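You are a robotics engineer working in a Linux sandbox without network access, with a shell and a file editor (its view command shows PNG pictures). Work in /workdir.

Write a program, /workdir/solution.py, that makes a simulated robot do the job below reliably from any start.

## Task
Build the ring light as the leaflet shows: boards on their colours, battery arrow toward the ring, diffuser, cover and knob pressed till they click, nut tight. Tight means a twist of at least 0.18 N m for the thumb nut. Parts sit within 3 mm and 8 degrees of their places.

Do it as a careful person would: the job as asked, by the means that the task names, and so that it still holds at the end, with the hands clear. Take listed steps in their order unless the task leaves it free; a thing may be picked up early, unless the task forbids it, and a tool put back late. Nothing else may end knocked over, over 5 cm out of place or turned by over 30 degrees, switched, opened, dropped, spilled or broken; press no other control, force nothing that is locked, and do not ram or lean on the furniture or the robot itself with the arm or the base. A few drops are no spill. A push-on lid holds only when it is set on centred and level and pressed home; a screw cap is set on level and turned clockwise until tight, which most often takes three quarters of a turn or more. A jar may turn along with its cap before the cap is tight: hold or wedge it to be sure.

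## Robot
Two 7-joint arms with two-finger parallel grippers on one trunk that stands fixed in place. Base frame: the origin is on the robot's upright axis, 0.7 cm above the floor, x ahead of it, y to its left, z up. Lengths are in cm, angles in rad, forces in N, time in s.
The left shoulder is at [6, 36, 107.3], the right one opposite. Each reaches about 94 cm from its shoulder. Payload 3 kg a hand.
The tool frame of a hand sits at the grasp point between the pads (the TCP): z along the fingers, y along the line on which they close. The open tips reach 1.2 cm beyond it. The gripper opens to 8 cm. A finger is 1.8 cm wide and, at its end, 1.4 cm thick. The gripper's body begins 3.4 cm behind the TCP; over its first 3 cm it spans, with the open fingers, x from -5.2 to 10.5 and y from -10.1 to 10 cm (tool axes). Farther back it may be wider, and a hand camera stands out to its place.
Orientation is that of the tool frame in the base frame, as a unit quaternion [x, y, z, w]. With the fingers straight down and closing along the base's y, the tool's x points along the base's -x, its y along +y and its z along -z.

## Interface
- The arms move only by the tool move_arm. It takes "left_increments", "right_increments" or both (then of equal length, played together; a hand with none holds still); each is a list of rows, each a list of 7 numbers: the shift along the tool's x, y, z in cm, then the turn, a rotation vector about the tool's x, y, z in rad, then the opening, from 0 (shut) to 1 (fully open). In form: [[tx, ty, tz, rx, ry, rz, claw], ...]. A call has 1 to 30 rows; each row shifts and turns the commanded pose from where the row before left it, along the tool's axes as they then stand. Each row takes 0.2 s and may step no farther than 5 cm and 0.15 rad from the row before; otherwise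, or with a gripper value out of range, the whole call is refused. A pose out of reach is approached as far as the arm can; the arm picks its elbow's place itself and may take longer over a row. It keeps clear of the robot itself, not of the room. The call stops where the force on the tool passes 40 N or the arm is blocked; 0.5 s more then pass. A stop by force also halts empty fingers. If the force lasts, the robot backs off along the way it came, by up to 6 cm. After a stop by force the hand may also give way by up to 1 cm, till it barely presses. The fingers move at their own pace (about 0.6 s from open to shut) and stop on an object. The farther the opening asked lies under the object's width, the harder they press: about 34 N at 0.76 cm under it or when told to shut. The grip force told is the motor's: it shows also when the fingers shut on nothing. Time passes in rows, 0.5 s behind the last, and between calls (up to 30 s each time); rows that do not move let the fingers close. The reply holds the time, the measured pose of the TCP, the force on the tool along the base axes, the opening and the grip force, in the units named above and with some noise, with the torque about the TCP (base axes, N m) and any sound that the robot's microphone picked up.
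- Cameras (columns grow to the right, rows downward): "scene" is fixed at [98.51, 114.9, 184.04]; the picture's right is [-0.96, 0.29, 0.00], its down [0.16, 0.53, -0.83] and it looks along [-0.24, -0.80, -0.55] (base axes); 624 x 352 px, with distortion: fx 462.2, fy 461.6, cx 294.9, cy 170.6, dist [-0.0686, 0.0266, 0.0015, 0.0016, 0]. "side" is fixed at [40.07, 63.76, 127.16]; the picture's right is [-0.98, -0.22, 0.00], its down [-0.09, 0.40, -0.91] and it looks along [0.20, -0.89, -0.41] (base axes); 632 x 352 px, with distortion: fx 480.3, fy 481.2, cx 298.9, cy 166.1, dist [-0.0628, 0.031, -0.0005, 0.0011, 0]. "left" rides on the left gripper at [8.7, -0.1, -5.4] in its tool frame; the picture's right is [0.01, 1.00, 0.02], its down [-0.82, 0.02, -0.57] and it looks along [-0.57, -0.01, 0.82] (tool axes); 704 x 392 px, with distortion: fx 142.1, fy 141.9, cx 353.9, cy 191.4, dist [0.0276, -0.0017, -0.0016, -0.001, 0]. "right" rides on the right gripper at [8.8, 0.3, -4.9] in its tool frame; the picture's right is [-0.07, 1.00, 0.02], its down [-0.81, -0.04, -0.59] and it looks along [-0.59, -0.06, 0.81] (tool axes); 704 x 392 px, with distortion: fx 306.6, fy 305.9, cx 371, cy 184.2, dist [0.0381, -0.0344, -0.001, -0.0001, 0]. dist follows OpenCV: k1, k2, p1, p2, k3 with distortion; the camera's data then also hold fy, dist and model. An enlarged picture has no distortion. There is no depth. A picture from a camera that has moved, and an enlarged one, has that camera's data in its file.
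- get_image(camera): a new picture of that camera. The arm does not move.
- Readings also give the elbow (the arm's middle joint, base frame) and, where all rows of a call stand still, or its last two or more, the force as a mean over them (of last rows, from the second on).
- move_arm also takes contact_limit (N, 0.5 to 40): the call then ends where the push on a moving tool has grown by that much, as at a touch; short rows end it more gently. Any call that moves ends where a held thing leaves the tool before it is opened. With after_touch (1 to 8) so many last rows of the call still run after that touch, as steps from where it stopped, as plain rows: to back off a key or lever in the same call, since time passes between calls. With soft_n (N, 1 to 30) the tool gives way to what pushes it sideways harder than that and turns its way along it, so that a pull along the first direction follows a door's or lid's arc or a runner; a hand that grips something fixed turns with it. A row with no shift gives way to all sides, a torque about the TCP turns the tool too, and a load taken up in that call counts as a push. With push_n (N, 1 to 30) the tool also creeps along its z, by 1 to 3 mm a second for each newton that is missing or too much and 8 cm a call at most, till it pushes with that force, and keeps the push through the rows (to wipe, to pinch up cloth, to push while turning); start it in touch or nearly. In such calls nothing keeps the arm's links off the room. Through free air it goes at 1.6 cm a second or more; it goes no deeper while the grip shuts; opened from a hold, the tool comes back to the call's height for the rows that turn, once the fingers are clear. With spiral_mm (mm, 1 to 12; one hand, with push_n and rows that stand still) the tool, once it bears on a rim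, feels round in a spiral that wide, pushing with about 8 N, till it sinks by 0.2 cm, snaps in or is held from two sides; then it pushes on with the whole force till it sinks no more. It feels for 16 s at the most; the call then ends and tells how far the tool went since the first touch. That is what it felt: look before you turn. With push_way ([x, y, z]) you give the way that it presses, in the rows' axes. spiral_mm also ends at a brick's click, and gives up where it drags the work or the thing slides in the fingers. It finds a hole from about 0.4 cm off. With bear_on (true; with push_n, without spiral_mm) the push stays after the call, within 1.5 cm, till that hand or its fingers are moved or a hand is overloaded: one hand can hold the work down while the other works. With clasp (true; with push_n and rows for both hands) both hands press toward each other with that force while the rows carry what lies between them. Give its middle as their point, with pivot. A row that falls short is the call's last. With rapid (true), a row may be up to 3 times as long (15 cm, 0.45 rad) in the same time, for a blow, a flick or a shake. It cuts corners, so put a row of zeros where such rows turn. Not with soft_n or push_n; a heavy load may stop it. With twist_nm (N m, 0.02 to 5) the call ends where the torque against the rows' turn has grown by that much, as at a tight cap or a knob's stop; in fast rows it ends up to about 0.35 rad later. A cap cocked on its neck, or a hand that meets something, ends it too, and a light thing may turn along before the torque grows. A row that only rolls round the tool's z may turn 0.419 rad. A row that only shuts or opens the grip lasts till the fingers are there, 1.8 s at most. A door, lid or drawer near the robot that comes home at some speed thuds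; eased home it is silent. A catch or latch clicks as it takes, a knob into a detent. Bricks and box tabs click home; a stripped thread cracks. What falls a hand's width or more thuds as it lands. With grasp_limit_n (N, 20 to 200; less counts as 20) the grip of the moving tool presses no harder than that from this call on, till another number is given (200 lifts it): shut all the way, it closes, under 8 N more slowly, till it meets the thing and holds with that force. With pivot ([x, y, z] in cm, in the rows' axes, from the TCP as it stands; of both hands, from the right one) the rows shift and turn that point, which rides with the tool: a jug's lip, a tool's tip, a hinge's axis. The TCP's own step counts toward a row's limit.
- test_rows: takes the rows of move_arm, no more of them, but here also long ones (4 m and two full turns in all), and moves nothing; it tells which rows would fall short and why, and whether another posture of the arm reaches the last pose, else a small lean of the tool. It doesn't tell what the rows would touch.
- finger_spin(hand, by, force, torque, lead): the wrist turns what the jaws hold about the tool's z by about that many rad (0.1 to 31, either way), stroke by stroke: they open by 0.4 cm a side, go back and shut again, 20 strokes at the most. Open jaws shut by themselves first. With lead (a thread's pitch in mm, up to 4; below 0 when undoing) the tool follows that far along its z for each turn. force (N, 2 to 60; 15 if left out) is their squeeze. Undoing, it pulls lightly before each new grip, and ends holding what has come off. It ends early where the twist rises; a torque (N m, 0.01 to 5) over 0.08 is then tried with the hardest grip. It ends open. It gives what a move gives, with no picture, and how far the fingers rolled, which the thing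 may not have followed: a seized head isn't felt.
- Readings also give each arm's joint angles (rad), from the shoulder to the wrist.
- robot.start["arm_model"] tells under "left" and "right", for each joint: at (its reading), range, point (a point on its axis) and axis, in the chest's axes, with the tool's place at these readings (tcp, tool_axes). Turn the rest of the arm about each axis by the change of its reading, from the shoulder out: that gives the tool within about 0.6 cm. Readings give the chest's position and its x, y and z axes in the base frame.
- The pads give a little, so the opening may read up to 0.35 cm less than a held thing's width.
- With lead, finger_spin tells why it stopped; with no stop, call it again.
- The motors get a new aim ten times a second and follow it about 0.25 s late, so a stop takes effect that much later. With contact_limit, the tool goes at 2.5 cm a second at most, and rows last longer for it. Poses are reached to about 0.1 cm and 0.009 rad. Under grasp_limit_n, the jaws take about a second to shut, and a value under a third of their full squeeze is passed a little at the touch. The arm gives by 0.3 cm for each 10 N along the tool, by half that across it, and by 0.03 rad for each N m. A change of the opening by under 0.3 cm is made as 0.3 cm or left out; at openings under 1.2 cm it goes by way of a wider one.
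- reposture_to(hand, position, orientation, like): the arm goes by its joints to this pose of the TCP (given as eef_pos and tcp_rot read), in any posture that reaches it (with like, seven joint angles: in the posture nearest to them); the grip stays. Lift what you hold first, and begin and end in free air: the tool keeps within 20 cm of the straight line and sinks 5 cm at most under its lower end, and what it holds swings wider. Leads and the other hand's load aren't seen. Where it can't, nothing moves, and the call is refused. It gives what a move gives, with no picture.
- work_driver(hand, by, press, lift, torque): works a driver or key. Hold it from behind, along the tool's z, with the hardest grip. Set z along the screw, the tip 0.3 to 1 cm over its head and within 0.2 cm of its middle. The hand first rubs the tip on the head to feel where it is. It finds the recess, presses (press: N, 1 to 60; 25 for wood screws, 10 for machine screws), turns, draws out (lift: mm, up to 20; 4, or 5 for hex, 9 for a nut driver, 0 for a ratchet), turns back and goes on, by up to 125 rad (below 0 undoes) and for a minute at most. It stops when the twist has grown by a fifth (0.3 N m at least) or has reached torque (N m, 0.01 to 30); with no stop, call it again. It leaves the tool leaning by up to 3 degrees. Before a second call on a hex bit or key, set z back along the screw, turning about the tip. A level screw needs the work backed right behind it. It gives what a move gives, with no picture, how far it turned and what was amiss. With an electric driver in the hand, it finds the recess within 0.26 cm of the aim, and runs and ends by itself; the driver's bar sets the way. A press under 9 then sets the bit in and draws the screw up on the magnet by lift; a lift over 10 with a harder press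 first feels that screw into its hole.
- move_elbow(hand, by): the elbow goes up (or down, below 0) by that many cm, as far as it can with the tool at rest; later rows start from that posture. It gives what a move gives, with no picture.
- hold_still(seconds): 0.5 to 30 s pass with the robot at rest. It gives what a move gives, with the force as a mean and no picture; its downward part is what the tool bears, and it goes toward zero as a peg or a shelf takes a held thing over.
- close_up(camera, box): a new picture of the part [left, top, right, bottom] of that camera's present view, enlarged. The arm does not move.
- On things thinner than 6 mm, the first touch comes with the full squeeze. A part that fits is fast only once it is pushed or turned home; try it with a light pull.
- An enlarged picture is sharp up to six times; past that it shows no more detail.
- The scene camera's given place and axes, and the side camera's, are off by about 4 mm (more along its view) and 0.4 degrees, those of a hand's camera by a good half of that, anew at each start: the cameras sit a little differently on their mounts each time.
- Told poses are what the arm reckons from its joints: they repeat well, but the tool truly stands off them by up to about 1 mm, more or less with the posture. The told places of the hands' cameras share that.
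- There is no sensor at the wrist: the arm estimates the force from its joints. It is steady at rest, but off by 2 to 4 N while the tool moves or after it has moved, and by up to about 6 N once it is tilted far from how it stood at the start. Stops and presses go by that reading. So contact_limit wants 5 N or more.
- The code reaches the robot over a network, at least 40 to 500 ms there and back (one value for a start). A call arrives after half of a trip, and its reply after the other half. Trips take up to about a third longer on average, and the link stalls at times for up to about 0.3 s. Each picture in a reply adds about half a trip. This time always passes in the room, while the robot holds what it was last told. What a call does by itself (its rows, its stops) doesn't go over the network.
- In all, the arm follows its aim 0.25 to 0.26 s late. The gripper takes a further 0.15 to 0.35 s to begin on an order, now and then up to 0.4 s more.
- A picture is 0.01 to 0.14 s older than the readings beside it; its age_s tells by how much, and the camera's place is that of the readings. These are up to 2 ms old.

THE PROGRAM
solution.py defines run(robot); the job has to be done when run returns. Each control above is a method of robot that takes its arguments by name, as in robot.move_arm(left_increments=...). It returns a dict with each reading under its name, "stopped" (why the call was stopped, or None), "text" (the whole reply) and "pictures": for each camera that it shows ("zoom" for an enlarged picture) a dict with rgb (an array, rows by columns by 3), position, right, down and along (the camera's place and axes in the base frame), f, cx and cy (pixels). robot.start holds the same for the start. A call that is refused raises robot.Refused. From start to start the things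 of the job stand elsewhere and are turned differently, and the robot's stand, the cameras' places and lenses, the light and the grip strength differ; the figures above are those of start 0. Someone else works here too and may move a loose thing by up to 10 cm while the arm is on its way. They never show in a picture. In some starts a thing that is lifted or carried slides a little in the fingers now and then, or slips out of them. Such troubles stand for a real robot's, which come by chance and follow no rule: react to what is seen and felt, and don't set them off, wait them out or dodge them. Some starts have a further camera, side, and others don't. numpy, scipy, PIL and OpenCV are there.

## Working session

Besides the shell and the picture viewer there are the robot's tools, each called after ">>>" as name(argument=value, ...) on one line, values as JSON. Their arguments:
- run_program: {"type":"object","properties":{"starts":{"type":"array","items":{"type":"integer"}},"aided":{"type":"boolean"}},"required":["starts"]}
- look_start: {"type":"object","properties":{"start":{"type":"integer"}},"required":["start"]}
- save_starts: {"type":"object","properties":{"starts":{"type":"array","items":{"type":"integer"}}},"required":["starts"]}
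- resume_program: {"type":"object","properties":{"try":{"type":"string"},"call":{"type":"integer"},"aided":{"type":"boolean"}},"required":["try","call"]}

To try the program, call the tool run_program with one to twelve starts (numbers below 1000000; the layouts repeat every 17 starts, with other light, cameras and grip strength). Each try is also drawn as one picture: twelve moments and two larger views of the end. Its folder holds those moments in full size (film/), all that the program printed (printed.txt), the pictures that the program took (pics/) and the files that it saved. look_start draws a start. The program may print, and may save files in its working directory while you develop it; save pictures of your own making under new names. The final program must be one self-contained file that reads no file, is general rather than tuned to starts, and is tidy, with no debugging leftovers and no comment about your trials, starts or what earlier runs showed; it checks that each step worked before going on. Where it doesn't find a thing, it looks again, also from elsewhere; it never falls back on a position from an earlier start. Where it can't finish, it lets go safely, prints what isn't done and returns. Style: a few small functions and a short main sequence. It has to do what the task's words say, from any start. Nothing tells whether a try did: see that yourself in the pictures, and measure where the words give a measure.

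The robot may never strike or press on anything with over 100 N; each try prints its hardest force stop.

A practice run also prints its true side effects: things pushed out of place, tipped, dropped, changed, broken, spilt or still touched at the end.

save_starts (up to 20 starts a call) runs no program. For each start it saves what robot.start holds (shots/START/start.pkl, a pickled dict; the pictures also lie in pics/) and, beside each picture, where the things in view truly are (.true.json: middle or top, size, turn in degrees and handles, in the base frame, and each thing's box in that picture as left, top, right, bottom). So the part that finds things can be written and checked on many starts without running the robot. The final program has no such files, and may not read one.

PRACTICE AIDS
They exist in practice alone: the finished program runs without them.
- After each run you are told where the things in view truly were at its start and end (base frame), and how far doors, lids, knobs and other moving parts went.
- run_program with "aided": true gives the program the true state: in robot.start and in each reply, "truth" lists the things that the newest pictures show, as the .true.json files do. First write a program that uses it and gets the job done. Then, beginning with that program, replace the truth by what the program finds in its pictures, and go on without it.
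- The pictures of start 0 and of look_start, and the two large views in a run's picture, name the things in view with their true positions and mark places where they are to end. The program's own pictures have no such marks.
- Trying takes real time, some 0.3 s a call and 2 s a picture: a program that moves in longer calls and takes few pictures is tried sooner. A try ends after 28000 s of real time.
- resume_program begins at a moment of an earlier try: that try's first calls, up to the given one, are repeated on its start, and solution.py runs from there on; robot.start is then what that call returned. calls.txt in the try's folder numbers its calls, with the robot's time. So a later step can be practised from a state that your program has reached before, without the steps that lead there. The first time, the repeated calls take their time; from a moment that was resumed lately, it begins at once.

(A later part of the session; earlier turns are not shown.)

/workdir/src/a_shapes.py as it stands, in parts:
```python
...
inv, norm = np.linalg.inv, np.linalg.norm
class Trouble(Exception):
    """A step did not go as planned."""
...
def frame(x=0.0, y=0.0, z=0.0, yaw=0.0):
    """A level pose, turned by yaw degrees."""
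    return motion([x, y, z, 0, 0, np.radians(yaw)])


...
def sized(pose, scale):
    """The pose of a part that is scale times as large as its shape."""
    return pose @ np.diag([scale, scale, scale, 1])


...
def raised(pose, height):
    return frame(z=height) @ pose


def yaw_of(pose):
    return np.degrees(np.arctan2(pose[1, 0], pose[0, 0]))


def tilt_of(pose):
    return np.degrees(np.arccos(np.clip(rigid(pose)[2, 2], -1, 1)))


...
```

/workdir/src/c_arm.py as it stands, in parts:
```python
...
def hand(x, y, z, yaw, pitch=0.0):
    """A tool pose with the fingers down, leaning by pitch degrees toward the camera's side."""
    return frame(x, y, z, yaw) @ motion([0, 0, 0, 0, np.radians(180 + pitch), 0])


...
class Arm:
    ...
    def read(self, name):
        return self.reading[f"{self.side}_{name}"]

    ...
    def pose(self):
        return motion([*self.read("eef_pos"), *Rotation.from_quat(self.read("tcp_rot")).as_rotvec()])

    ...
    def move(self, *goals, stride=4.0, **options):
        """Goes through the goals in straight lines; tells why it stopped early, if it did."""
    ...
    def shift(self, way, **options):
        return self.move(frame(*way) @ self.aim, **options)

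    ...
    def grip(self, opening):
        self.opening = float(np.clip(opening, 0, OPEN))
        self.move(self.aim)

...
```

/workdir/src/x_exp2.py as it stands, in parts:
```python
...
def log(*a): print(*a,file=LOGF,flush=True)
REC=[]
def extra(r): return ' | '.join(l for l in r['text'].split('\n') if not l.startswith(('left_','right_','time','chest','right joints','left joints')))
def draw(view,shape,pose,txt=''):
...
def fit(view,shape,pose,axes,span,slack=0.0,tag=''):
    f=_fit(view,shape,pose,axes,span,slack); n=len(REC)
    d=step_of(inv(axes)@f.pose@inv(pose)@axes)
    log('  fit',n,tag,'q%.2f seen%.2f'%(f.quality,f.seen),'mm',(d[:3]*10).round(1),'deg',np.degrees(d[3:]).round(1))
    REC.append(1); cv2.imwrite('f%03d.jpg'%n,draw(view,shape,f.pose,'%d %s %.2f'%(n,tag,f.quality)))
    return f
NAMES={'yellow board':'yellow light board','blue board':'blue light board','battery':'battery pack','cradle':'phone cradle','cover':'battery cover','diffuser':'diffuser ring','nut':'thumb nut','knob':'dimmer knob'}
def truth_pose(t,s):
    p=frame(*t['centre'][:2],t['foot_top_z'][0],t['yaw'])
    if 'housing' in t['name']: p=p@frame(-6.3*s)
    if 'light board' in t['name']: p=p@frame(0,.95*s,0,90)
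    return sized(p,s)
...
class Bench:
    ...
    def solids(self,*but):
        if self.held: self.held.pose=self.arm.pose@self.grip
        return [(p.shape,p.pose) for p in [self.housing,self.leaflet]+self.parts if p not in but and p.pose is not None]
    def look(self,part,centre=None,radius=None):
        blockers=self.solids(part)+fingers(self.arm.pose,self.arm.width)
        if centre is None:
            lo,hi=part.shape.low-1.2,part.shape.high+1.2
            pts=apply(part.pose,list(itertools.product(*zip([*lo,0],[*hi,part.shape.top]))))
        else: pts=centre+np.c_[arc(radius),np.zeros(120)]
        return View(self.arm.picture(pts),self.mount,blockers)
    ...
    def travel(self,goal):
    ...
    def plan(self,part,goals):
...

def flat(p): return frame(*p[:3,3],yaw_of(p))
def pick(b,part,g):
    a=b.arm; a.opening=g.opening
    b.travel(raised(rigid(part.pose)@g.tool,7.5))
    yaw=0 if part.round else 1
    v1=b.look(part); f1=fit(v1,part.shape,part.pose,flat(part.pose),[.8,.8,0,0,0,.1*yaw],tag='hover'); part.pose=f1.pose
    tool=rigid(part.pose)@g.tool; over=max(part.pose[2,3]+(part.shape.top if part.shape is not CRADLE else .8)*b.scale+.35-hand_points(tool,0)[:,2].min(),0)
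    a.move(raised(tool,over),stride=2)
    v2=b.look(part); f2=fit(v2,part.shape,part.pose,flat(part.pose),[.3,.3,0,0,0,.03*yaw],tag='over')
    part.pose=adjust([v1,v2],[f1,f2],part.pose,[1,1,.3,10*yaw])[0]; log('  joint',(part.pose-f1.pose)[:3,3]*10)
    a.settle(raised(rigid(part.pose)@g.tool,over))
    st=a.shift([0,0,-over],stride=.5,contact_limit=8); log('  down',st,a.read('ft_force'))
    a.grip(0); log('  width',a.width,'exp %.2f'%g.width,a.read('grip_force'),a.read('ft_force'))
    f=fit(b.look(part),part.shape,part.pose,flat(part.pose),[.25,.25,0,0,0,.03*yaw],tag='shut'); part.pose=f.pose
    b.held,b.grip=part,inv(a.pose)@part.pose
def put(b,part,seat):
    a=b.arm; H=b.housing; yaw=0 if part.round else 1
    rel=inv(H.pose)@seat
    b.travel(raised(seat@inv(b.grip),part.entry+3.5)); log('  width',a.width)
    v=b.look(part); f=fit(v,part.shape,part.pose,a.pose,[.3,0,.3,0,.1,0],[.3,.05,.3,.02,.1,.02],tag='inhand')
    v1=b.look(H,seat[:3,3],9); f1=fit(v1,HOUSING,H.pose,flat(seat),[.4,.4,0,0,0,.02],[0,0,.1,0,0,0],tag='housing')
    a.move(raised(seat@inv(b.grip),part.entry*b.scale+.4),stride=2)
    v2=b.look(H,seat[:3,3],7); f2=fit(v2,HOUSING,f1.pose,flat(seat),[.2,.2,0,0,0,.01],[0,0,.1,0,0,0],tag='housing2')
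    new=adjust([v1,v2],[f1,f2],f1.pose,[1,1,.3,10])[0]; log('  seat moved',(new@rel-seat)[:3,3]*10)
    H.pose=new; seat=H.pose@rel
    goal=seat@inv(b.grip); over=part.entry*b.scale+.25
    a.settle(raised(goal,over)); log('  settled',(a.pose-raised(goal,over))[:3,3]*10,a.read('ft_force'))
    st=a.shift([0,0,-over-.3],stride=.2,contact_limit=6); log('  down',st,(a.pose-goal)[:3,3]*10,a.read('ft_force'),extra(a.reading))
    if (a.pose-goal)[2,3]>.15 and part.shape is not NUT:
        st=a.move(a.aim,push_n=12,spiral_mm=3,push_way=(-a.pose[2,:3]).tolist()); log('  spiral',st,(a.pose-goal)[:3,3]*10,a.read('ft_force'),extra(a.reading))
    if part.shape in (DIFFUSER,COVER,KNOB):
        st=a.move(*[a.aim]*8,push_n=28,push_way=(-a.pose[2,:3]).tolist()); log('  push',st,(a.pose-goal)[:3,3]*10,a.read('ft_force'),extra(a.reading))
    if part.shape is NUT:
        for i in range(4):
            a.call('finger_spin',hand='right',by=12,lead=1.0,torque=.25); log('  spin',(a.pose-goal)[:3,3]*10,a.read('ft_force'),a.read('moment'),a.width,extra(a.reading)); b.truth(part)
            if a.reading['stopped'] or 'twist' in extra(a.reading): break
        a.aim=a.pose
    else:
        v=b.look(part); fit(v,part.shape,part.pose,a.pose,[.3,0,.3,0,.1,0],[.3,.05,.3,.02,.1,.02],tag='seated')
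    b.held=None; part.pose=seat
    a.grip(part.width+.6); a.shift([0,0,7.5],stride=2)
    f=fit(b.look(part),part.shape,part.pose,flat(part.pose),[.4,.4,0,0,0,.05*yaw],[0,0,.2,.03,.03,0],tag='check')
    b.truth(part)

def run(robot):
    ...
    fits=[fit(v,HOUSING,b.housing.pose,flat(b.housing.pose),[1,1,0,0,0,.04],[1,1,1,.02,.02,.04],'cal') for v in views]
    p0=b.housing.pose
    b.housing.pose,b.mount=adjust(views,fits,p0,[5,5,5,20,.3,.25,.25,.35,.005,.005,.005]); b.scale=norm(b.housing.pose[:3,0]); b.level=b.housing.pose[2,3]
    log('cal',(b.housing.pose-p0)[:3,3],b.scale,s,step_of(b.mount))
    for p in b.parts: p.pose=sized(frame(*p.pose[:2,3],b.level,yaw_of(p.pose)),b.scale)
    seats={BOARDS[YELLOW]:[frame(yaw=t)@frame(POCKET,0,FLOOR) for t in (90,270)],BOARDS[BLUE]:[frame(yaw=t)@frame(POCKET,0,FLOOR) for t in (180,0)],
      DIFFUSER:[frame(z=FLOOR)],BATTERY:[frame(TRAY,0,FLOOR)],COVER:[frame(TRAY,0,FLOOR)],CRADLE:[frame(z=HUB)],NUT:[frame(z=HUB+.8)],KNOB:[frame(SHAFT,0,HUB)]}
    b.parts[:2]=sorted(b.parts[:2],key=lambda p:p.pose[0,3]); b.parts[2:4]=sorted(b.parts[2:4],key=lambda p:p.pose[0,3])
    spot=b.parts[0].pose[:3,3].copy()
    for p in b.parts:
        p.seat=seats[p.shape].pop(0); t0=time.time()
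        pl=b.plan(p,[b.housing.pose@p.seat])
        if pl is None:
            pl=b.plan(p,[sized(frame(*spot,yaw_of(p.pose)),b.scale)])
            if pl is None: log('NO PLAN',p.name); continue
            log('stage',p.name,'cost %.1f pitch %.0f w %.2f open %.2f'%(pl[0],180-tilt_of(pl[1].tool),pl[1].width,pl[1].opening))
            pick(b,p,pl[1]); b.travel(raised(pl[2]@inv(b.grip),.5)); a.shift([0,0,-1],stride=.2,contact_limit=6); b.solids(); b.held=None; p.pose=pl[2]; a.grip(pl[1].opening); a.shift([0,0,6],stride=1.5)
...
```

View /workdir/out/a.png

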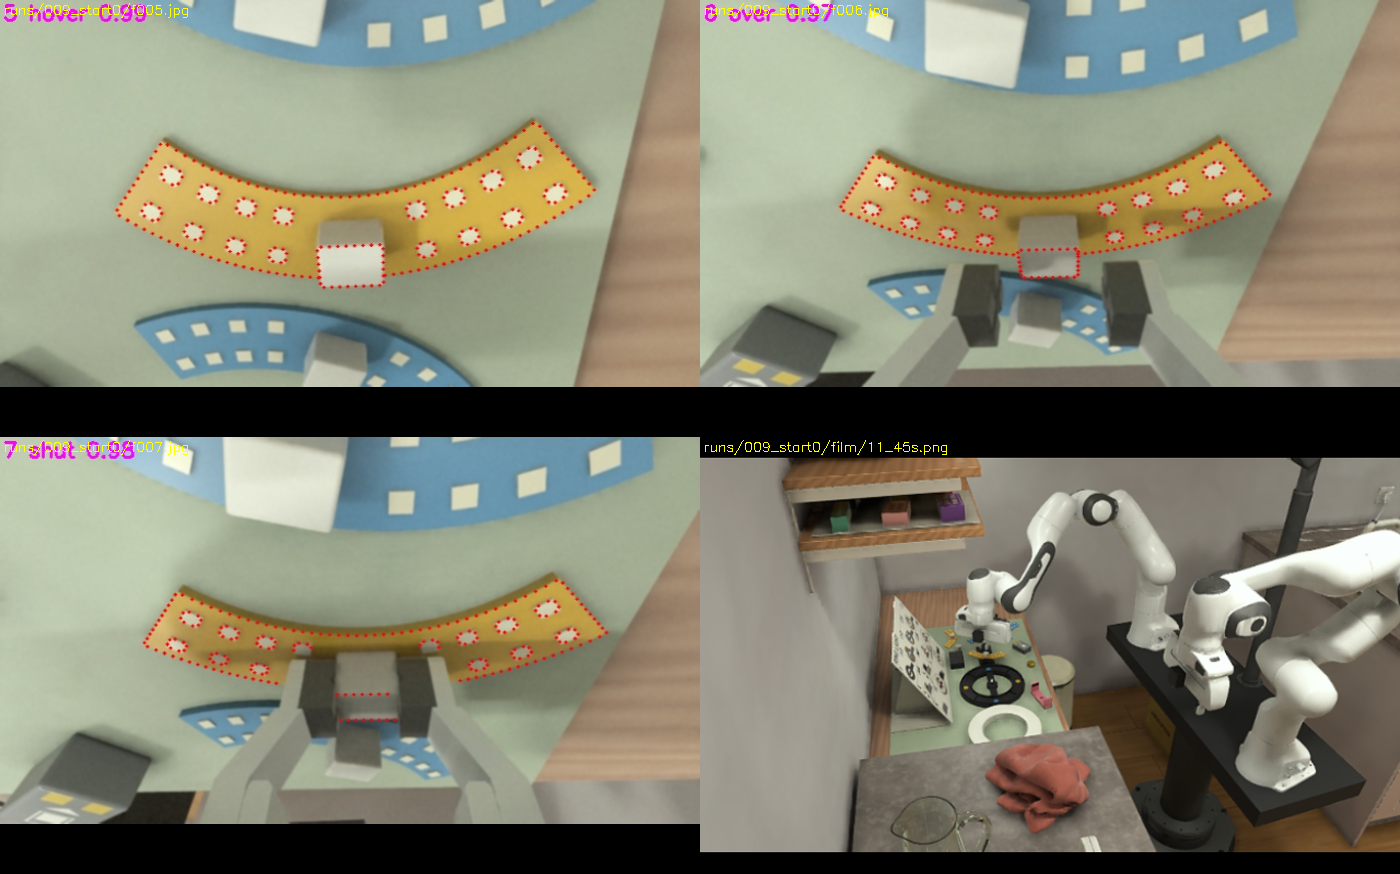

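>>> run_program(starts=[17,3], aided=true)

```text
start 17: the program crashed; ended at 229 s after 199 calls; force stops 4, the hardest at 73 N; side effects: ring cover is still touched; picture: runs/010_start17/film.png
truly, at the start (base frame, cm): ring light housing middle [70.3, -29.4, 76.4], turned -95.0 degrees; yellow light board middle [62.2, -57.7, 75.6], turned 82.0 degrees; blue light board middle [55.7, -55.7, 75.6], turned -120.0 degrees; yellow light board middle [79.7, -57.5, 75.6], turned 80.0 degrees; blue light board middle [69.2, -57.7, 75.6], turned 67.0 degrees; battery pack middle [54.9, -41.7, 75.8], turned 121.0 degrees; phone cradle middle [57.0, -11.2, 76.8], turned -169.0 degrees; battery cover middle [80.0, -40.5, 76.0], turned 85.0 degrees; diffuser ring middle [72.5, 0.8, 75.8], turned 27.0 degrees; thumb nut middle [54.7, -30.6, 75.5], turned -134.0 degrees; dimmer knob middle [77.7, -49.0, 75.5], turned -40.0 degrees
truly, at the end (base frame, cm): ring light housing middle [48.4, -60.4, 80.6], turned 146.0 degrees; yellow light board middle [49.6, -70.7, 80.3], turned 146.0 degrees; blue light board middle [55.9, -55.7, 75.6], turned -120.0 degrees; yellow light board middle [89.1, -58.4, 75.6], turned 76.0 degrees; blue light board middle [70.6, -30.5, 75.6], turned 173.0 degrees; battery pack middle [69.6, -39.0, 75.8], turned -99.0 degrees; phone cradle middle [57.0, -11.2, 76.8], turned -169.0 degrees; battery cover middle [61.7, -57.7, 78.8], turned 84.0 degrees; diffuser ring middle [71.7, -22.4, 75.8], turned 23.0 degrees; thumb nut middle [54.7, -30.6, 75.5], turned -134.0 degrees; dimmer knob middle [77.8, -49.0, 75.5], turned -40.0 degrees; green backdrop board middle [78.3, -27.5, 74.2], turned -95.0 degrees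; plywood slice middle [56.5, -60.5, 41.8], turned -95.0 degrees; pair of orange shorts middle [73.1, 37.9, 93.6], its own corners (two of the hem, then the upper outer ends) [[69.0, 39.4, 90.4], [68.2, 27.5, 90.5], [78.9, 25.4, 90.8], [82.9, 39.2, 90.6]], the middle of its top edge [74.5, 30.0, 90.5], 18% lying open; plywood slice middle [57.3, -48.6, 41.8], turned -95.0 degrees; plywood slice middle [73.6, -62.1, 41.8], turned -95.0 degrees
Traceback (most recent call last):
  File "solution.py", line 692, in run
    pick(b,p,pl[1]); b.travel(raised(pl[2]@inv(b.grip),.5)); a.shift([0,0,-1],stride=.2,contact_limit=6); b.solids(); b.held=None; p.pose=pl[2]; a.grip(pl[1].opening); a.shift([0,0,6],stride=1.5)
                     ~~~~~~~~^^^^^^^^^^^^^^^^^^^^^^^^^^^^^^
  File "solution.py", line 589, in travel
    if st or norm((a.pose-goal)[:3,3])>.5: log('TRAVEL',st,(a.pose-goal)[:3,3],extra(a.reading)); raise Trouble('travel')
                                                                                                  ^^^^^^^^^^^^^^^^^^^^^^^
<run_path>.Trouble: travel

start 3: the program crashed; ended at 47 s after 28 calls; force stops 0; side effects: none; picture: runs/010_start3/film.png
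truly, at the start (base frame, cm): ring light housing middle [71.3, -28.2, 76.2], turned -93.0 degrees; yellow light board middle [64.3, -57.2, 75.4], turned 92.0 degrees; blue light board middle [55.9, -54.7, 75.4], turned 107.0 degrees; yellow light board middle [82.5, -57.0, 75.4], turned -80.0 degrees; blue light board middle [71.4, -55.3, 75.4], turned 97.0 degrees; battery pack middle [57.2, -41.6, 75.6], turned 97.0 degrees; phone cradle middle [57.8, -8.6, 76.6], turned -149.0 degrees; battery cover middle [81.5, -38.7, 75.8], turned 87.0 degrees; diffuser ring middle [74.6, 4.1, 75.7], turned -64.0 degrees; thumb nut middle [55.9, -33.2, 75.3], turned -71.0 degrees; dimmer knob middle [82.7, -45.5, 75.3], turned -89.0 degrees; pair of orange shorts middle [71.7, 38.2, 93.4], its own corners (two of the hem, then the upper outer ends) [[67.6, 39.5, 90.2], [67.2, 27.6, 90.3], [78.0, 25.9, 90.6], [81.5, 39.8, 90.4]], the middle of its top edge [73.4, 30.4, 90.3], 18% lying open
truly, at the end (base frame, cm): ring light housing middle [71.3, -28.2, 76.2], turned -93.0 degrees; yellow light board middle [70.8, -32.8, 77.5], turned -146.0 degrees; blue light board middle [55.9, -54.7, 75.4], turned 107.0 degrees; yellow light board middle [82.5, -57.0, 75.4], turned -80.0 degrees; blue light board middle [71.4, -55.3, 75.4], turned 97.0 degrees; battery pack middle [57.2, -41.6, 75.6], turned 97.0 degrees; phone cradle middle [57.8, -8.6, 76.6], turned -149.0 degrees; battery cover middle [81.5, -38.7, 75.8], turned 87.0 degrees; diffuser ring middle [74.6, 4.1, 75.7], turned -64.0 degrees; thumb nut middle [55.9, -33.2, 75.3], turned -71.0 degrees; dimmer knob middle [82.7, -45.5, 75.3], turned -89.0 degrees; green backdrop board middle [79.2, -26.0, 74.0], turned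 -93.0 degrees; ring light leaflet middle [95.7, -26.9, 87.4], turned -93.0 degrees; pair of orange shorts middle [71.7, 38.2, 93.4], its own corners (two of the hem, then the upper outer ends) [[67.6, 39.5, 90.2], [67.2, 27.6, 90.3], [78.0, 25.9, 90.6], [81.5, 39.8, 90.4]], the middle of its top edge [73.4, 30.4, 90.3], 18% lying open; square post middle [60.4, -27.1, 42.6], turned 31.0 degrees; grey backdrop board middle [82.6, -28.8, 41.0], turned -93.0 degrees
Traceback (most recent call last):
  File "solution.py", line 696, in run
    pick(b,p,pl[1]); put(b,p,pl[2])
                     ~~~^^^^^^^^^^^
  File "solution.py", line 633, in put
    b.travel(raised(seat@inv(b.grip),part.entry+3.5)); log('  width',a.width)
    ~~~~~~~~^^^^^^^^^^^^^^^^^^^^^^^^^^^^^^^^^^^^^^^^^
  File "solution.py", line 589, in travel
    if st or norm((a.pose-goal)[:3,3])>.5: log('TRAVEL',st,(a.pose-goal)[:3,3],extra(a.reading)); raise Trouble('travel')
                                                                                                  ^^^^^^^^^^^^^^^^^^^^^^^
<run_path>.Trouble: travel
```

```bash
cd /workdir && tail -n +7 runs/010_start17/log.txt | cut -c1-330 | sed 's/the commanded pose is now the measured one//g' ; tail -4 runs/010_start3/log.txt | cut -c1-200
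```

```text
yellow board t=22 cost 2.8 pitch 0 w 1.90 open 3.10 plan 0.0s
  fit 5 hover q0.95 seen0.97 mm [0.7 0.1 0. ] deg [-0.  -0.   0.3]
  fit 6 over q0.80 seen0.97 mm [0.4 0.6 0. ] deg [ 0.  -0.   0.3]
  joint [ 0.56 -0.17  0.92]
  down None [-1.1, -0.4, -0.2]
  width 1.79 exp 1.90 43.9 [-1.0, -0.5, -0.4]
  fit 7 shut q0.99 seen0.81 mm [-0.5  0.5  0. ] deg [-0.  -0.   0.2]
  width 1.79
  fit 8 inhand q0.92 seen0.81 mm [0.2 0.4 0.3] deg [0.1 0.3 0.2]
  fit 9 housing q0.73 seen0.21 mm [-0.2 -0.3 -0.2] deg [-0.  0.  0.]
  fit 10 housing2 q0.56 seen0.11 mm [ 0.4 -0.   0.3] deg [ 0.  0. -0.]
  seat moved [-0.19 -0.28 -0.05]
  settled [ 0.46 -0.38  0.19] [-1.7, -0.1, 1.0]
  down stopped in row 8 (right hand): the force on the tool changed by as much as was asked; the commanded pose now lies on the row's line, as far along as the tool got [0.36 0.52 0.41] [-1.1, -0.6, 2.2] stopped in row 8 (right hand): the force on the tool changed by as much as was asked; the commanded pose now lies on the row's
  fit 11 seated q1.00 seen0.64 mm [-0.1  0.4 -0.4] deg [-0.1  0.4  0.1]
  fit 12 check q0.98 seen0.82 mm [0.1 1.1 1. ] deg [-0.1  0.  -0.2]
  TRUTH yellow board [ 0.07 -0.05 -0.06] -1.0 {'tilt': 0, 'foot_top_z': [75.7, 77.5]} H [70.3, -29.4, 76.4] -95.0
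yellow board t=56 cost 1.4 pitch 0 w 1.48 open 2.68 plan 0.0s
  fit 13 hover q0.98 seen0.99 mm [1.2 0.1 0. ] deg [-0.   0.   0.2]
  fit 14 over q0.06 seen0.74 mm [-4.1  0.4 -0. ] deg [-0.  -0.  -0.2]
  joint [ 0.11 -0.5   1.17]
  down None [-0.6, 0.4, 1.5]
  width 0.0 exp 1.48 33.3 [-0.8, 0.0, 0.9]
  fit 15 shut q0.06 seen0.47 mm [-1.5 -0.9  0. ] deg [-0.   0.   0.9]
  width 0.0
  fit 16 inhand q0.20 seen0.51 mm [ 2.5  0.3 -2.3] deg [ 1.   3.1 -0.3]
  fit 17 housing q0.67 seen0.24 mm [-0.2  0.3  0.9] deg [-0.  0.  0.]
  fit 18 housing2 q0.69 seen0.15 mm [-0.1 -0.1 -0.3] deg [-0.  -0.  -0.1]
  seat moved [ 0.22 -0.39  0.7 ]
  settled [ 0.01 -0.12  0.34] [-0.9, 1.7, 0.8]
  down None [ 0.31  0.18 -2.85] [-2.3, 1.1, 2.2] 
  fit 19 seated q0.31 seen0.40 mm [ 2.9  0.2 -1.7] deg [-0.3  0.6 -1.1]
  fit 20 check q0.13 seen0.89 mm [ 4.6 -1.1  0.6] deg [0.3 0.5 4.5]
blue board t=82 cost 1.5 pitch 0 w 1.90 open 3.10 plan 0.0s
  fit 21 hover q0.38 seen0.97 mm [-1.3  0.6  0. ] deg [ 0.  -0.  -1.2]
  fit 22 over q0.45 seen0.94 mm [1.4 0.8 0. ] deg [ 0.  -0.   1.5]
  joint [-0.29 -0.07  1.33]
  down stopped in row 2 (right hand): the force on the tool passed its limit at 48 N (the readings are from after the stop);  [-3.3, 0.1, 6.0]
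  width 0.19 exp 1.90 0.0 [-1.7, -0.6, 4.8]
  fit 23 shut q0.54 seen0.97 mm [ 2.3  1.6 -0. ] deg [ 0.  -0.   0.5]
  width 0.0
  fit 24 inhand q0.11 seen0.97 mm [-3.2 -0.1 -3.9] deg [ 1.   6.7 -0. ]
  fit 25 housing q0.00 seen0.18 mm [-0.  0. -0.] deg [ 0. -0. -0.]
  fit 26 housing2 q0.03 seen0.13 mm [-0.2 -0.  -0. ] deg [-0. -0.  0.]
  seat moved [ 0.   -0.22 -0.02]
  settled [0.4  0.13 0.42] [-3.4, 0.0, -1.6]
  down None [-1.    0.03 -3.57] [-1.9, -1.6, 0.2] stops so far: 4, the hardest at 73 N
  fit 27 seated q0.05 seen0.67 mm [-4.   0.  -4.5] deg [-0.1 -0.4  0.1]
  fit 28 check q0.04 seen0.82 mm [0.4 0.  0.1] deg [ 0.4 -0.  -1.5]
blue board t=124 cost 1.5 pitch 0 w 1.90 open 3.10 plan 0.0s
  fit 29 hover q0.98 seen0.97 mm [ 0.1 -0.1  0. ] deg [ 0.   0.  -0.2]
  fit 30 over q0.90 seen0.76 mm [-0.3 -0.1  0. ] deg [ 0.   0.  -0.1]
  joint [-0.36  0.13  0.59]
  down None [-1.0, 1.1, 2.3]
  width 1.82 exp 1.90 44.3 [-0.8, 1.1, 1.7]
  fit 31 shut q0.96 seen0.71 mm [-0.2 -1.4  0. ] deg [ 0.   0.  -0.1]
  width 1.82
  fit 32 inhand q0.97 seen0.71 mm [0.5 0.  0.2] deg [ 0.2 -0.1 -0. ]
  fit 33 housing q0.04 seen0.23 mm [-1.   1.   0.1] deg [-0.  -0.  -0.1]
  fit 34 housing2 q0.08 seen0.19 mm [-1.8  2.4  0.3] deg [-0.   0.  -0.3]
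  seat moved [ 3.28  2.66 -0.72]
  settled [ 0.28  0.02 -0.7 ] [-2.1, 1.6, -0.5]
  down None [-0.02  0.22 -3.59] [-2.7, 0.2, 1.2] stops so far: 4, the hardest at 73 N
  fit 35 seated q0.95 seen0.44 mm [ 0.3 -0.3 -0.5] deg [0.2 0.2 0. ]
  fit 36 check q0.57 seen0.92 mm [ 4.4 -1.3 -0.7] deg [-2.8 -2.   0.7]
diffuser t=151 cost 0.9 pitch 0 w 4.44 open 5.64 plan 0.2s
  fit 37 hover q0.99 seen0.72 mm [-1.   0.1  0. ] deg [ 0. -0.  0.]
  fit 38 over q0.93 seen0.55 mm [-0.4 -0.1 -0. ] deg [ 0. -0. -0.]
  joint [-0.18 -0.15  0.04]
  down None [-2.5, 2.6, -0.4]
  width 4.37 exp 4.44 44.3 [-1.8, 1.2, -0.1]
  fit 39 shut q0.92 seen0.34 mm [-0.8  0.8 -0. ] deg [ 0. -0.  0.]
  width 4.37
  fit 40 inhand q0.90 seen0.34 mm [-0.9 -0.1  0.4] deg [ 0.1 -0.5 -0.1]
  fit 41 housing q0.25 seen0.08 mm [ 4.2 -0.8  0.5] deg [-0. -0. -0.]
  fit 42 housing2 q0.09 seen0.12 mm [-1.8  0.7 -0.8] deg [ 0.   0.  -0.1]
  seat moved [0.84 1.11 1.7 ]
  settled [-0.17  0.29  0.39] [-0.4, 0.3, -1.3]
  down None [-0.67  0.19 -3.13] [-1.1, -1.0, 1.7] stops so far: 4, the hardest at 73 N
  push None [  1.33   0.49 -12.23] [-7.1, -3.2, 27.1] stops so far: 4, the hardest at 73 N
  fit 43 seated q0.93 seen0.35 mm [-0.5 -0.5  0.3] deg [-0.1 -0.1 -0.1]
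  fit 44 check q0.42 seen0.67 mm [ 2.7 -1.4 -5.8] deg [-2.6 -2.2  0. ]
battery t=183 cost 1.5 pitch 0 w 3.81 open 5.01 plan 0.0s
  fit 45 hover q0.88 seen0.76 mm [-0.2 -0.1  0. ] deg [-0.   0.  -0.2]
  fit 46 over q0.94 seen0.76 mm [-0.4 -0.1  0. ] deg [0.  0.  0.1]
  joint [-0.08  0.21  0.43]
  down None [-0.5, 1.7, 1.5]
  width 3.76 exp 3.81 43.9 [-1.0, 2.1, 2.9]
  fit 47 shut q0.91 seen0.72 mm [-0.4 -0.5  0. ] deg [ 0.  0. -0.]
  width 3.76
  fit 48 inhand q0.94 seen0.69 mm [0.2 0.1 0.1] deg [ 0.  -0.1 -0. ]
  fit 49 housing q0.11 seen0.13 mm [ 4.7  1.8 -0.4] deg [ 0.  -0.  -0.2]
  fit 50 housing2 q0.07 seen0.06 mm [ 0.   0.3 -0. ] deg [ 0. -0.  0.]
  seat moved [ 1.42 -4.96 -0.47]
  settled [-0.14 -0.24 -0.15] [-0.4, -0.8, -0.5]
  down None [ 0.56  0.36 -3.17] [-1.2, -1.5, 0.3] stops so far: 4, the hardest at 73 N
  fit 51 seated q0.96 seen0.64 mm [ 0.3  0.1 -0.5] deg [ 0.1 -0.1  0. ]
  fit 52 check q0.49 seen0.76 mm [ 2.2  1.5 -2.7] deg [ 1.   2.6 -1. ]
stage cover cost 2.7 pitch 0 w 7.61 open 8.00
  fit 53 hover q1.00 seen0.65 mm [ 0.4  0.2 -0. ] deg [ 0.   0.  -0.3]
  fit 54 over q1.00 seen0.65 mm [ 0.1  0.  -0. ] deg [0. 0. 0.]
  joint [ 0.12  0.04 -0.14]
  down None [0.5, -0.5, 1.6]
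  width 7.6 exp 7.61 43.6 [0.0, -0.3, 1.5]
  fit 55 shut q0.97 seen0.57 mm [0.4 0.3 0. ] deg [-0.   0.   0.1]
TRAVEL None [ 0.55 -0.06  2.12] stops so far: 4, the hardest at 73 N
  down None [0.4, -2.7, 0.0]
  width 1.86 exp 1.94 32.5 [0.6, -3.0, -0.3]
  fit 7 shut q0.94 seen0.72 mm [ 0.2 -0.8  0. ] deg [0. 0. 0.]
TRAVEL stopped in row 20 (right hand): the held thing left the tool; the commanded pose is now the measured one [-8.58 -9.22  1.67] stopped in row 20 (right hand): the held thing left the tool; the co
```

```bash
cd /workdir && python - <<'E'
s=open('src/x_exp2.py').read()
s=s.replace("tag='hover'); part.pose=f1.pose","tag='hover'); part.pose=f1.pose; need(f1)")
s=s.replace("[.3,.3,0,0,0,.03*yaw],tag='over')","[.3,.3,0,0,0,.03*yaw],[0,0,.1,0,0,0],tag='over'); need(f2)")
s=s.replace("log('  down',st,a.read('ft_force'))","log('  down',st,a.read('ft_force'))\n    if st: raise Trouble('down')")
s=s.replace("    f=fit(b.look(part),part.shape,part.pose,flat(part.pose),[.25","    if abs(a.width-g.width)>.3: a.grip(g.opening); raise Trouble('width')\n    f=fit(b.look(part),part.shape,part.pose,flat(part.pose),[.25")
s=s.replace("def flat(p)","def need(f):\n    if f.quality<.45: raise Trouble('lost')\ndef flat(p)")
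s=s.replace("return ' | '.join(l for l","return ' | '.join(l.split('; the commanded')[0] for l").replace("log('  down',st,(a.pose","log('  down',(a.pose").replace("log('  spiral',st,","log('  spiral',").replace("log('  push',st,","log('  push',")
i=s.index("    spot=b.parts[0]")
s=s[:i]+'''    spot=b.parts[4].pose[:3,3]+[-4,-2,0]
    for p in b.parts[4:]:
      p.seat=seats[p.shape].pop(0); t0=time.time()
      for attempt in range(3):
       try:
        pl=b.plan(p,[b.housing.pose@p.seat])
        if pl is None:
            pl=b.plan(p,[sized(frame(*spot,yaw_of(p.pose)),b.scale)])
            if pl is None: log('NO PLAN',p.name); break
            log('stage',p.name,'cost %.1f pitch %.0f w %.2f open %.2f'%(pl[0],180-tilt_of(pl[1].tool),pl[1].width,pl[1].opening))
            pick(b,p,pl[1]); b.travel(raised(pl[2]@inv(b.grip),.5)); a.shift([0,0,-1],stride=.2,contact_limit=6); b.solids(); b.held=None; p.pose=pl[2]; a.grip(pl[1].opening); a.shift([0,0,6],stride=1.5)
            pl=b.plan(p,[b.housing.pose@p.seat])
            if pl is None: log('NO PLAN2',p.name); break
        log(p.name,'t=%.0f'%a.reading['time'],'cost %.1f pitch %.0f w %.2f open %.2f plan %.1fs'%(pl[0],180-tilt_of(pl[1].tool),pl[1].width,pl[1].opening,time.time()-t0))
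        p.width=pl[1].width
        pick(b,p,pl[1]); put(b,p,pl[2]); break
       except Trouble as e:
        log('TROUBLE',e); b.held=None; a.move(raised(a.aim,10)); a.move(hand(62,a.aim[1,3],104,10,0))
        t=[t for t in robot.get_image(camera='right')['truth'] if t['name']==NAMES[p.name]][0]; log(t); p.pose=truth_pose(t,b.scale)
        if t['tilt']>8: break
    b.travel(hand(55,-36,105,0))
'''
open('src/x_exp2.py','w').write(s)
E
cat src/a_shapes.py src/b_view.py src/c_arm.py src/d_parts.py src/x_exp2.py > solution.py; cd out && python ../solution.py
```

```text
(no output)
```

>>> run_program(starts=[17,34,20], aided=true)

```text
start 17: the program ran to its end; ended at 442 s after 208 calls; force stops 0; side effects: none; picture: runs/011_start17/film.png
truly, at the start (base frame, cm): ring light housing middle [70.3, -29.4, 76.4], turned -95.0 degrees; yellow light board middle [62.2, -57.7, 75.6], turned 82.0 degrees; blue light board middle [55.7, -55.7, 75.6], turned -120.0 degrees; yellow light board middle [79.7, -57.5, 75.6], turned 80.0 degrees; blue light board middle [69.2, -57.7, 75.6], turned 67.0 degrees; battery pack middle [54.9, -41.7, 75.8], turned 121.0 degrees; phone cradle middle [57.0, -11.2, 76.8], turned -169.0 degrees; battery cover middle [80.0, -40.5, 76.0], turned 85.0 degrees; diffuser ring middle [72.5, 0.8, 75.8], turned 27.0 degrees; thumb nut middle [54.7, -30.6, 75.5], turned -134.0 degrees; dimmer knob middle [77.7, -49.0, 75.5], turned -40.0 degrees
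truly, at the end (base frame, cm): ring light housing middle [69.8, -29.9, 76.4], turned -95.0 degrees; yellow light board middle [62.2, -57.7, 75.6], turned 82.0 degrees; blue light board middle [55.8, -55.7, 75.6], turned -120.0 degrees; yellow light board middle [79.7, -57.5, 75.6], turned 80.0 degrees; blue light board middle [69.2, -57.8, 75.6], turned 67.0 degrees; battery pack middle [69.1, -39.5, 76.8], turned -95.0 degrees; phone cradle middle [70.4, -23.3, 78.2], turned 90.0 degrees; battery cover middle [69.0, -39.4, 77.2], turned 85.0 degrees; diffuser ring middle [70.4, -23.3, 77.0], turned 24.0 degrees; thumb nut middle [70.4, -23.3, 77.8], turned 112.0 degrees; dimmer knob middle [68.5, -45.6, 77.0], turned -35.0 degrees; pair of orange shorts middle [73.1, 37.9, 93.6], its own corners (two of the hem, then the upper outer ends) [[69.0, 39.4, 90.4], [68.2, 27.5, 90.5], [78.9, 25.4, 90.8], [82.9, 39.2, 90.6]], the middle of its top edge [74.5, 30.0, 90.5], 18% lying open; green backdrop board middle [78.3, -27.6, 74.2], turned -95.0 degrees

start 34: the program ran to its end; ended at 443 s after 201 calls; force stops 0; side effects: none; picture: runs/011_start34/film.png
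truly, at the start (base frame, cm): ring light housing middle [70.3, -29.4, 76.4], turned -95.0 degrees; yellow light board middle [62.2, -57.7, 75.6], turned 82.0 degrees; blue light board middle [55.7, -55.7, 75.6], turned -120.0 degrees; yellow light board middle [79.7, -57.5, 75.6], turned 80.0 degrees; blue light board middle [69.2, -57.7, 75.6], turned 67.0 degrees; battery pack middle [54.9, -41.7, 75.8], turned 121.0 degrees; phone cradle middle [57.0, -11.2, 76.8], turned -169.0 degrees; battery cover middle [80.0, -40.5, 76.0], turned 85.0 degrees; diffuser ring middle [72.5, 0.8, 75.8], turned 27.0 degrees; thumb nut middle [54.7, -30.6, 75.5], turned -134.0 degrees; dimmer knob middle [77.7, -49.0, 75.5], turned -40.0 degrees
truly, at the end (base frame, cm): ring light housing middle [69.8, -29.4, 76.4], turned -95.0 degrees; yellow light board middle [62.2, -57.7, 75.6], turned 82.0 degrees; blue light board middle [55.8, -55.7, 75.6], turned -120.0 degrees; yellow light board middle [79.7, -57.5, 75.6], turned 80.0 degrees; blue light board middle [69.2, -57.8, 75.6], turned 67.0 degrees; battery pack middle [69.0, -38.9, 76.8], turned -95.0 degrees; phone cradle middle [70.4, -22.8, 78.2], turned 89.0 degrees; battery cover middle [69.0, -38.9, 77.0], turned 85.0 degrees; diffuser ring middle [70.5, -22.8, 77.0], turned 25.0 degrees; thumb nut middle [70.4, -22.8, 77.8], turned 118.0 degrees; dimmer knob middle [68.4, -45.1, 77.0], turned -21.0 degrees; pair of orange shorts middle [73.1, 37.9, 93.6], its own corners (two of the hem, then the upper outer ends) [[69.0, 39.4, 90.4], [68.2, 27.5, 90.5], [78.9, 25.4, 90.8], [82.9, 39.2, 90.6]], the middle of its top edge [74.5, 30.0, 90.5], 18% lying open; green backdrop board middle [78.3, -27.6, 74.2],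 turned -95.0 degrees

start 20: the program ran to its end; ended at 468 s after 233 calls; force stops 0; side effects: none; picture: runs/011_start20/film.png
truly, at the start (base frame, cm): ring light housing middle [71.3, -28.2, 76.2], turned -93.0 degrees; yellow light board middle [64.3, -57.2, 75.4], turned 92.0 degrees; blue light board middle [55.9, -54.7, 75.4], turned 107.0 degrees; yellow light board middle [82.5, -57.0, 75.4], turned -80.0 degrees; blue light board middle [71.4, -55.3, 75.4], turned 97.0 degrees; battery pack middle [57.2, -41.6, 75.6], turned 97.0 degrees; phone cradle middle [57.8, -8.6, 76.6], turned -149.0 degrees; battery cover middle [81.5, -38.7, 75.8], turned 87.0 degrees; diffuser ring middle [74.6, 4.1, 75.7], turned -64.0 degrees; thumb nut middle [55.9, -33.2, 75.3], turned -71.0 degrees; dimmer knob middle [82.7, -45.5, 75.3], turned -89.0 degrees; green backdrop board middle [79.2, -26.0, 74.0], turned -93.0 degrees
truly, at the end (base frame, cm): ring light housing middle [71.0, -28.6, 76.2], turned -95.0 degrees; yellow light board middle [64.3, -57.2, 75.4], turned 92.0 degrees; blue light board middle [55.9, -54.8, 75.4], turned 107.0 degrees; yellow light board middle [82.5, -57.0, 75.4], turned -80.0 degrees; blue light board middle [71.4, -55.3, 75.4], turned 97.0 degrees; battery pack middle [70.2, -38.4, 76.7], turned -95.0 degrees; phone cradle middle [71.5, -21.9, 78.1], turned 86.0 degrees; battery cover middle [70.2, -38.3, 76.9], turned 85.0 degrees; diffuser ring middle [71.6, -21.8, 76.9], turned -66.0 degrees; thumb nut middle [71.6, -21.9, 77.7], turned 7.0 degrees; dimmer knob middle [69.7, -44.7, 76.9], turned -80.0 degrees; pair of orange shorts middle [71.7, 38.2, 93.4], its own corners (two of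 the hem, then the upper outer ends) [[67.6, 39.5, 90.2], [67.2, 27.6, 90.3], [78.0, 25.9, 90.6], [81.5, 39.8, 90.4]], the middle of its top edge [73.4, 30.4, 90.3], 18% lying open; green backdrop board middle [79.2, -26.0, 74.0], turned -93.0 degrees
truly, parts that move: top sink unit drawer slides from 0 (shut) to 475 (open) mm: 0 at the start, 0 to 0 on the way, 0 at the end
```

```bash
cd /workdir && tail -n +7 runs/011_start17/log.txt | grep -v -E "hover|over q|width|joint|shut|settled|down None" | cut -c1-300 | sed 's/stopped in row//; s/(right hand): the force on the tool changed by as much as was asked//'; for s in 34 20; do echo; tail -n +7 runs/011_start$s/log.txt | grep -E "spiral|push|TROUBLE|TRAVEL|t=|down \[|tilt.: [1-9]" | cut -c1-200| sed 's/stopped in row//; s/(right hand): the force on the tool changed by as much as was asked//'; done
```

```text
diffuser t=22 cost 0.9 pitch 0 w 4.44 open 5.64 plan 0.2s
  fit 8 inhand q0.92 seen0.36 mm [-0.7 -0.6  0.6] deg [-0.  -0.3 -0. ]
  fit 9 housing q0.74 seen0.14 mm [ 3.1 -0.5 -0.6] deg [ 0.   0.  -0.5]
  fit 10 housing2 q0.57 seen0.13 mm [-1.1 -0.3  0.7] deg [-0.  -0.   0.1]
  seat moved [ 3.    0.42 -0.48]
  down [0.56 0.3  9.72] [-1.7, 0.0, 0.1]  8 
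  spiral [-2.74  1.1   1.12] [-1.2, -0.1, 2.4] the right tool went since the first touch: [-0.31, 0.1, -0.89] |  1 (right hand): it sank and bears again, or is held from two sides
  push [-2.44  1.3   0.72] [-10.8, -3.3, 25.9] 
  fit 11 seated q0.94 seen0.36 mm [-0.4 -0.6  0.2] deg [ 0.1 -0.3 -0. ]
  fit 12 check q0.98 seen0.72 mm [-2.8  0.5  2. ] deg [ 0.1 -0.   0. ]
  TRUTH diffuser [0.03 0.12 0.04] 118.0 {'tilt': 0, 'foot_top_z': [75.8, 78.2]} H [70.3, -29.4, 76.4] -95.0
battery t=59 cost 1.5 pitch 0 w 3.81 open 5.01 plan 0.0s
  fit 16 inhand q0.92 seen0.69 mm [-0.4 -0.2 -0.4] deg [ 0.2 -0.1  0. ]
  fit 17 housing q0.83 seen0.12 mm [ 0.9 -2.1  1.1] deg [-0.  -0.   0.2]
  fit 18 housing2 q0.92 seen0.06 mm [ 0.   0.2 -0.5] deg [ 0.  -0.  -0.1]
  seat moved [-2.13 -0.71  0.72]
  down [-0.23 -0.27  2.95] [1.2, -0.2, 1.2]  8 
  spiral [ 0.57 -1.67  0.55] [0.0, -0.6, 1.3] the right tool went since the first touch: [0.03, -0.16, -0.25] |  1 (right hand): it sank and bears again, or is held from two sides
  fit 19 seated q0.96 seen0.63 mm [ 0.3  0.2 -0.3] deg [ 0.2  0.1 -0.1]
  fit 20 check q0.96 seen0.70 mm [2.3 0.9 2.3] deg [ 0.4 -0.6  0.2]
  TRUTH battery [ 0.02  0.03 -0.06] 0.0 {'tilt': 0, 'foot_top_z': [75.7, 78.0]} H [70.3, -29.5, 76.4] -95.0
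stage cover cost 3.0 pitch 0 w 7.61 open 8.00
cover t=117 cost 0.9 pitch 0 w 5.08 open 6.28 plan 20.9s
  fit 27 inhand q0.96 seen0.52 mm [-0.5 -0.2  0.4] deg [ 0.1 -0.5 -0.1]
  fit 28 housing q0.87 seen0.09 mm [-0.7 -0.3  0.3] deg [0.  0.  0.2]
  fit 29 housing2 q0.96 seen0.04 mm [-0.3 -0.1 -0.4] deg [ 0.  0. -0.]
  seat moved [ 0.23 -0.77 -0.04]
  down [0.1  0.48 1.55] [-1.4, -0.1, -0.5]  14 
  spiral [-0.5  -3.02  1.75] [-3.1, -0.5, 1.4] the right tool went since the first touch: [-0.07, -0.37, 0.02] |  1 (right hand): it sank and bears again, or is held from two sides
  push [ 0.2  -2.82  0.25] [-15.1, -0.1, 28.6] heard: snap
  fit 30 seated q0.73 seen0.42 mm [-2.8  0.1 -0.4] deg [-0.9 -2.  -0.6]
  fit 31 check q0.91 seen0.60 mm [-2.5 -0.9  0.4] deg [-0.   0.1  0.4]
  TRUTH cover [ 0.02  0.03 -0.06] -180.0 {'tilt': 0, 'foot_top_z': [75.7, 78.4]} H [70.3, -29.8, 76.4] -95.0
cradle t=157 cost 1.3 pitch 0 w 2.96 open 4.16 plan 0.0s
  fit 35 inhand q0.67 seen0.26 mm [-0.1  0.5 -0.4] deg [0.2 0.  0. ]
  fit 36 housing q0.52 seen0.12 mm [-1.6  0.3  0.8] deg [-0.  -0.   0.9]
  fit 37 housing2 q0.48 seen0.09 mm [-0.7  1.4 -0.2] deg [-0.  -0.  -0.3]
  seat moved [-0.41 -1.54  0.2 ]
  down [ 0.61 -0.7   6.39] [-1.2, -1.1, 2.0]  11 
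  spiral [-2.19 -5.4  -0.41] [-1.7, 0.5, 2.6] the right tool went since the first touch: [-0.25, -0.45, -0.03] |  1 (right hand): it sank and bears again, or is held from two sides
  fit 38 seated q0.75 seen0.26 mm [ 0.3  0.4 -1.1] deg [ 0.4 -0.1  0.2]
  fit 39 check q0.97 seen0.55 mm [-5.2  2.   0.1] deg [ 0.  -0.  -0.1]
  TRUTH cradle [ 0.04 -0.08 -0.08] -180.0 {'tilt': 0, 'foot_top_z': [76.1, 80.4]} H [70.2, -30.2, 76.4] -95.0
nut t=194 cost 0.8 pitch 0 w 2.75 open 3.95 plan 0.2s
  fit 43 inhand q0.91 seen0.64 mm [0.5 0.  0.4] deg [-0.  -0.2 -0. ]
  fit 44 housing q0.56 seen0.12 mm [5.4 0.8 1.4] deg [-0.   0.  -1.1]
  fit 45 housing2 q0.67 seen0.08 mm [ 0.2  0.6 -0.9] deg [-0.   0.  -0.1]
  seat moved [-2.27 -5.17  0.99]
  down [-0.35  0.45  7.02] [-0.3, -0.8, 0.7]  7 
  spin [-0.35  0.65  5.62] [-0.5, 0.3, 1.0] [0.09, -0.06, 0.06] 4.22 fingers rolled: 12.008 | strokes: 5
  TRUTH nut [0.04 0.04 0.57] 1.0 {'tilt': 0, 'foot_top_z': [77.6, 79.1]} H [70.1, -30.1, 76.4] -94.0
  spin [-0.95  0.75  3.52] [-0.3, -0.9, 1.4] [0.27, 0.1, 0.0] 4.22 fingers rolled: 12.008 | strokes: 5
  TRUTH nut [0.04 0.04 0.37] 35.0 {'tilt': 0, 'foot_top_z': [77.4, 78.9]} H [70.1, -30.1, 76.4] -94.0
  spin [-0.65  0.05  2.22] [-1.0, 1.5, 0.3] [-0.09, -0.16, 0.04] 4.22 fingers rolled: 12.008 | strokes: 5
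  TRUTH nut [ 0.05 -0.06  0.07] 68.0 {'tilt': 0, 'foot_top_z': [77.1, 78.7]} H [70.1, -30.1, 76.4] -94.0
  spin [-1.05  0.15  1.12] [-0.4, 0.7, -0.1] [0.05, -0.02, -0.1] 4.26 fingers rolled: 10.28 | strokes: 6 | stopped: the twist at the wrist rose to the torque asked for
  TRUTH nut [ 0.04  0.04 -0.03] -153.0 {'tilt': 0, 'foot_top_z': [77.0, 78.6]} H [70.0, -30.1, 76.4] -94.0
  fit 46 check q0.89 seen0.82 mm [ 0.7 -2.3  0.2] deg [-1.1  0.  -0. ]
  TRUTH nut [ 0.04  0.04 -0.03] -153.0 {'tilt': 0, 'foot_top_z': [77.0, 78.6]} H [70.0, -30.1, 76.4] -94.0
knob t=413 cost 0.8 pitch 0 w 2.33 open 3.53 plan 0.2s
  fit 50 inhand q0.90 seen0.55 mm [-1.1 -0.4  0.2] deg [ 0.1 -1.1 -0. ]
  fit 51 housing q0.72 seen0.14 mm [2.7 1.5 0.1] deg [0.  0.  0.9]
  fit 52 housing2 q0.71 seen0.10 mm [ 0.2 -0.5 -0.1] deg [ 0.   0.  -0.1]
  seat moved [ 3.08 -0.52 -0.05]
  down [ 0.69  0.16 -0.14] [-2.6, 0.0, 4.6] 
  push [ 0.69  0.36 -1.34] [-10.2, 2.7, 27.3] heard: snap
  fit 53 seated q0.81 seen0.49 mm [ 1.3 -0.1 -1. ] deg [-0.3  0.4 -0. ]
  fit 54 check q0.93 seen0.82 mm [-3.7  0.1  0.3] deg [-0.3 -0.3 -0. ]
  TRUTH knob [-0.    0.07 -0.08] 60.0 {'tilt': 0, 'foot_top_z': [76.1, 77.8]} H [69.8, -29.9, 76.4] -95.0

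diffuser t=21 cost 0.9 pitch 0 w 4.45 open 5.65 plan 0.2s
  down [ 0.97 -0.35  8.54] [-1.3, -1.1, 3.0]  8 
  spiral [-1.93 -0.95 -0.66] [-0.4, -0.3, 2.5] the right tool went since the first touch: [-0.25, -0.08, -0.91] |  1 (right hand): it sank and bears again, or is held from two sides
  push [-1.73 -0.95 -1.06] [-10.0, -4.3, 27.6] 
battery t=58 cost 1.5 pitch 0 w 3.81 open 5.01 plan 0.0s
  down [ 0.31 -0.12  3.13] [-0.7, -1.2, -0.6]  8 
  spiral [-1.79  2.58  0.03] [6.2, 2.4, 5.4] the right tool went since the first touch: [-0.23, 0.27, -0.28]
TROUBLE lost
cover t=132 cost 0.9 pitch 0 w 5.08 open 6.28 plan 30.8s
  down [ 0.06 -0.55  9.28] [-0.5, -0.8, 0.7]  11 
  spiral [0.46 0.85 1.08] [-0.9, -0.9, 1.6] the right tool went since the first touch: [0.02, 0.13, -0.79] |  1 (right hand): it sank and bears again, or is held from two sides
  push [ 0.26  0.55 -0.42] [-12.3, -2.3, 26.5] heard: snap
cradle t=165 cost 1.3 pitch 0 w 2.96 open 4.16 plan 0.0s
  down [ 0.34  0.01 -2.41] [-0.4, -1.1, 1.7] 
nut t=188 cost 0.8 pitch 0 w 2.75 open 3.95 plan 0.2s
  down [0.53 0.06 5.23] [0.1, 0.4, 0.7]  7 
knob t=417 cost 0.8 pitch 0 w 2.33 open 3.53 plan 0.2s
  down [ 0.11  0.68 -0.16] [0.4, -0.2, 1.6]  9 
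  push [ 0.31  1.18 -4.96] [-10.4, 2.2, 27.0] heard: snap

diffuser t=21 cost 0.9 pitch 0 w 4.53 open 5.73 plan 0.2s
  down [-0.73  0.41 10.41] [-0.4, 0.1, 2.0]  8 
  spiral [-2.83  2.11  0.91] [-1.4, -0.6, 2.6] the right tool went since the first touch: [-0.3, 0.15, -0.92] |  1 (right hand): it sank and bears again, or is held from two sides
  push [-2.63  1.91  0.71] [-11.5, -4.5, 27.9] 
battery t=59 cost 1.8 pitch 0 w 3.88 open 5.08 plan 0.0s
  down [ 0.23 -0.47  8.64] [-1.3, 1.3, 0.3]  4 
  spiral [-4.47 -3.47  0.54] [0.1, 0.5, 0.5] the right tool went since the first touch: [-0.49, -0.28, -0.24] |  1 (right hand): it sank and bears again, or is held from two sides
cover t=122 cost 0.9 pitch 0 w 5.17 open 6.37 plan 20.6s
  down [ 0.82 -0.16  9.03] [-1.2, 0.6, 2.3]  11 
  spiral [-1.48 -0.66  0.83] [-1.2, -0.4, 2.9] the right tool went since the first touch: [-0.27, -0.03, -0.85] |  1 (right hand): it sank and bears again, or is held from two sides
  push [-1.58 -0.36 -0.87] [-13.3, 0.0, 27.2] heard: snap
cradle t=157 cost 1.4 pitch 0 w 3.02 open 4.22 plan 0.0s
  down [-0.55 -0.57 -0.64] [-0.5, -0.8, 2.3]  13 
nut t=182 cost 0.8 pitch 0 w 2.80 open 4.00 plan 0.3s
  down [ 0.11 -0.15  6.85] [-0.1, -0.5, 1.8]  6 
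knob t=415 cost 2.0 pitch 0 w 2.37 open 3.57 plan 0.2s
TROUBLE down
knob t=428 cost 2.0 pitch 0 w 2.37 open 3.57 plan 9.3s
TROUBLE lost
knob t=437 cost 0.8 pitch 0 w 2.37 open 3.57 plan 17.0s
  down [0.73 0.6  1.27] [-2.1, 0.5, 1.6]  9 
  push [ 0.73  0.9  -0.43] [-10.9, 3.0, 25.4] heard: snap
```

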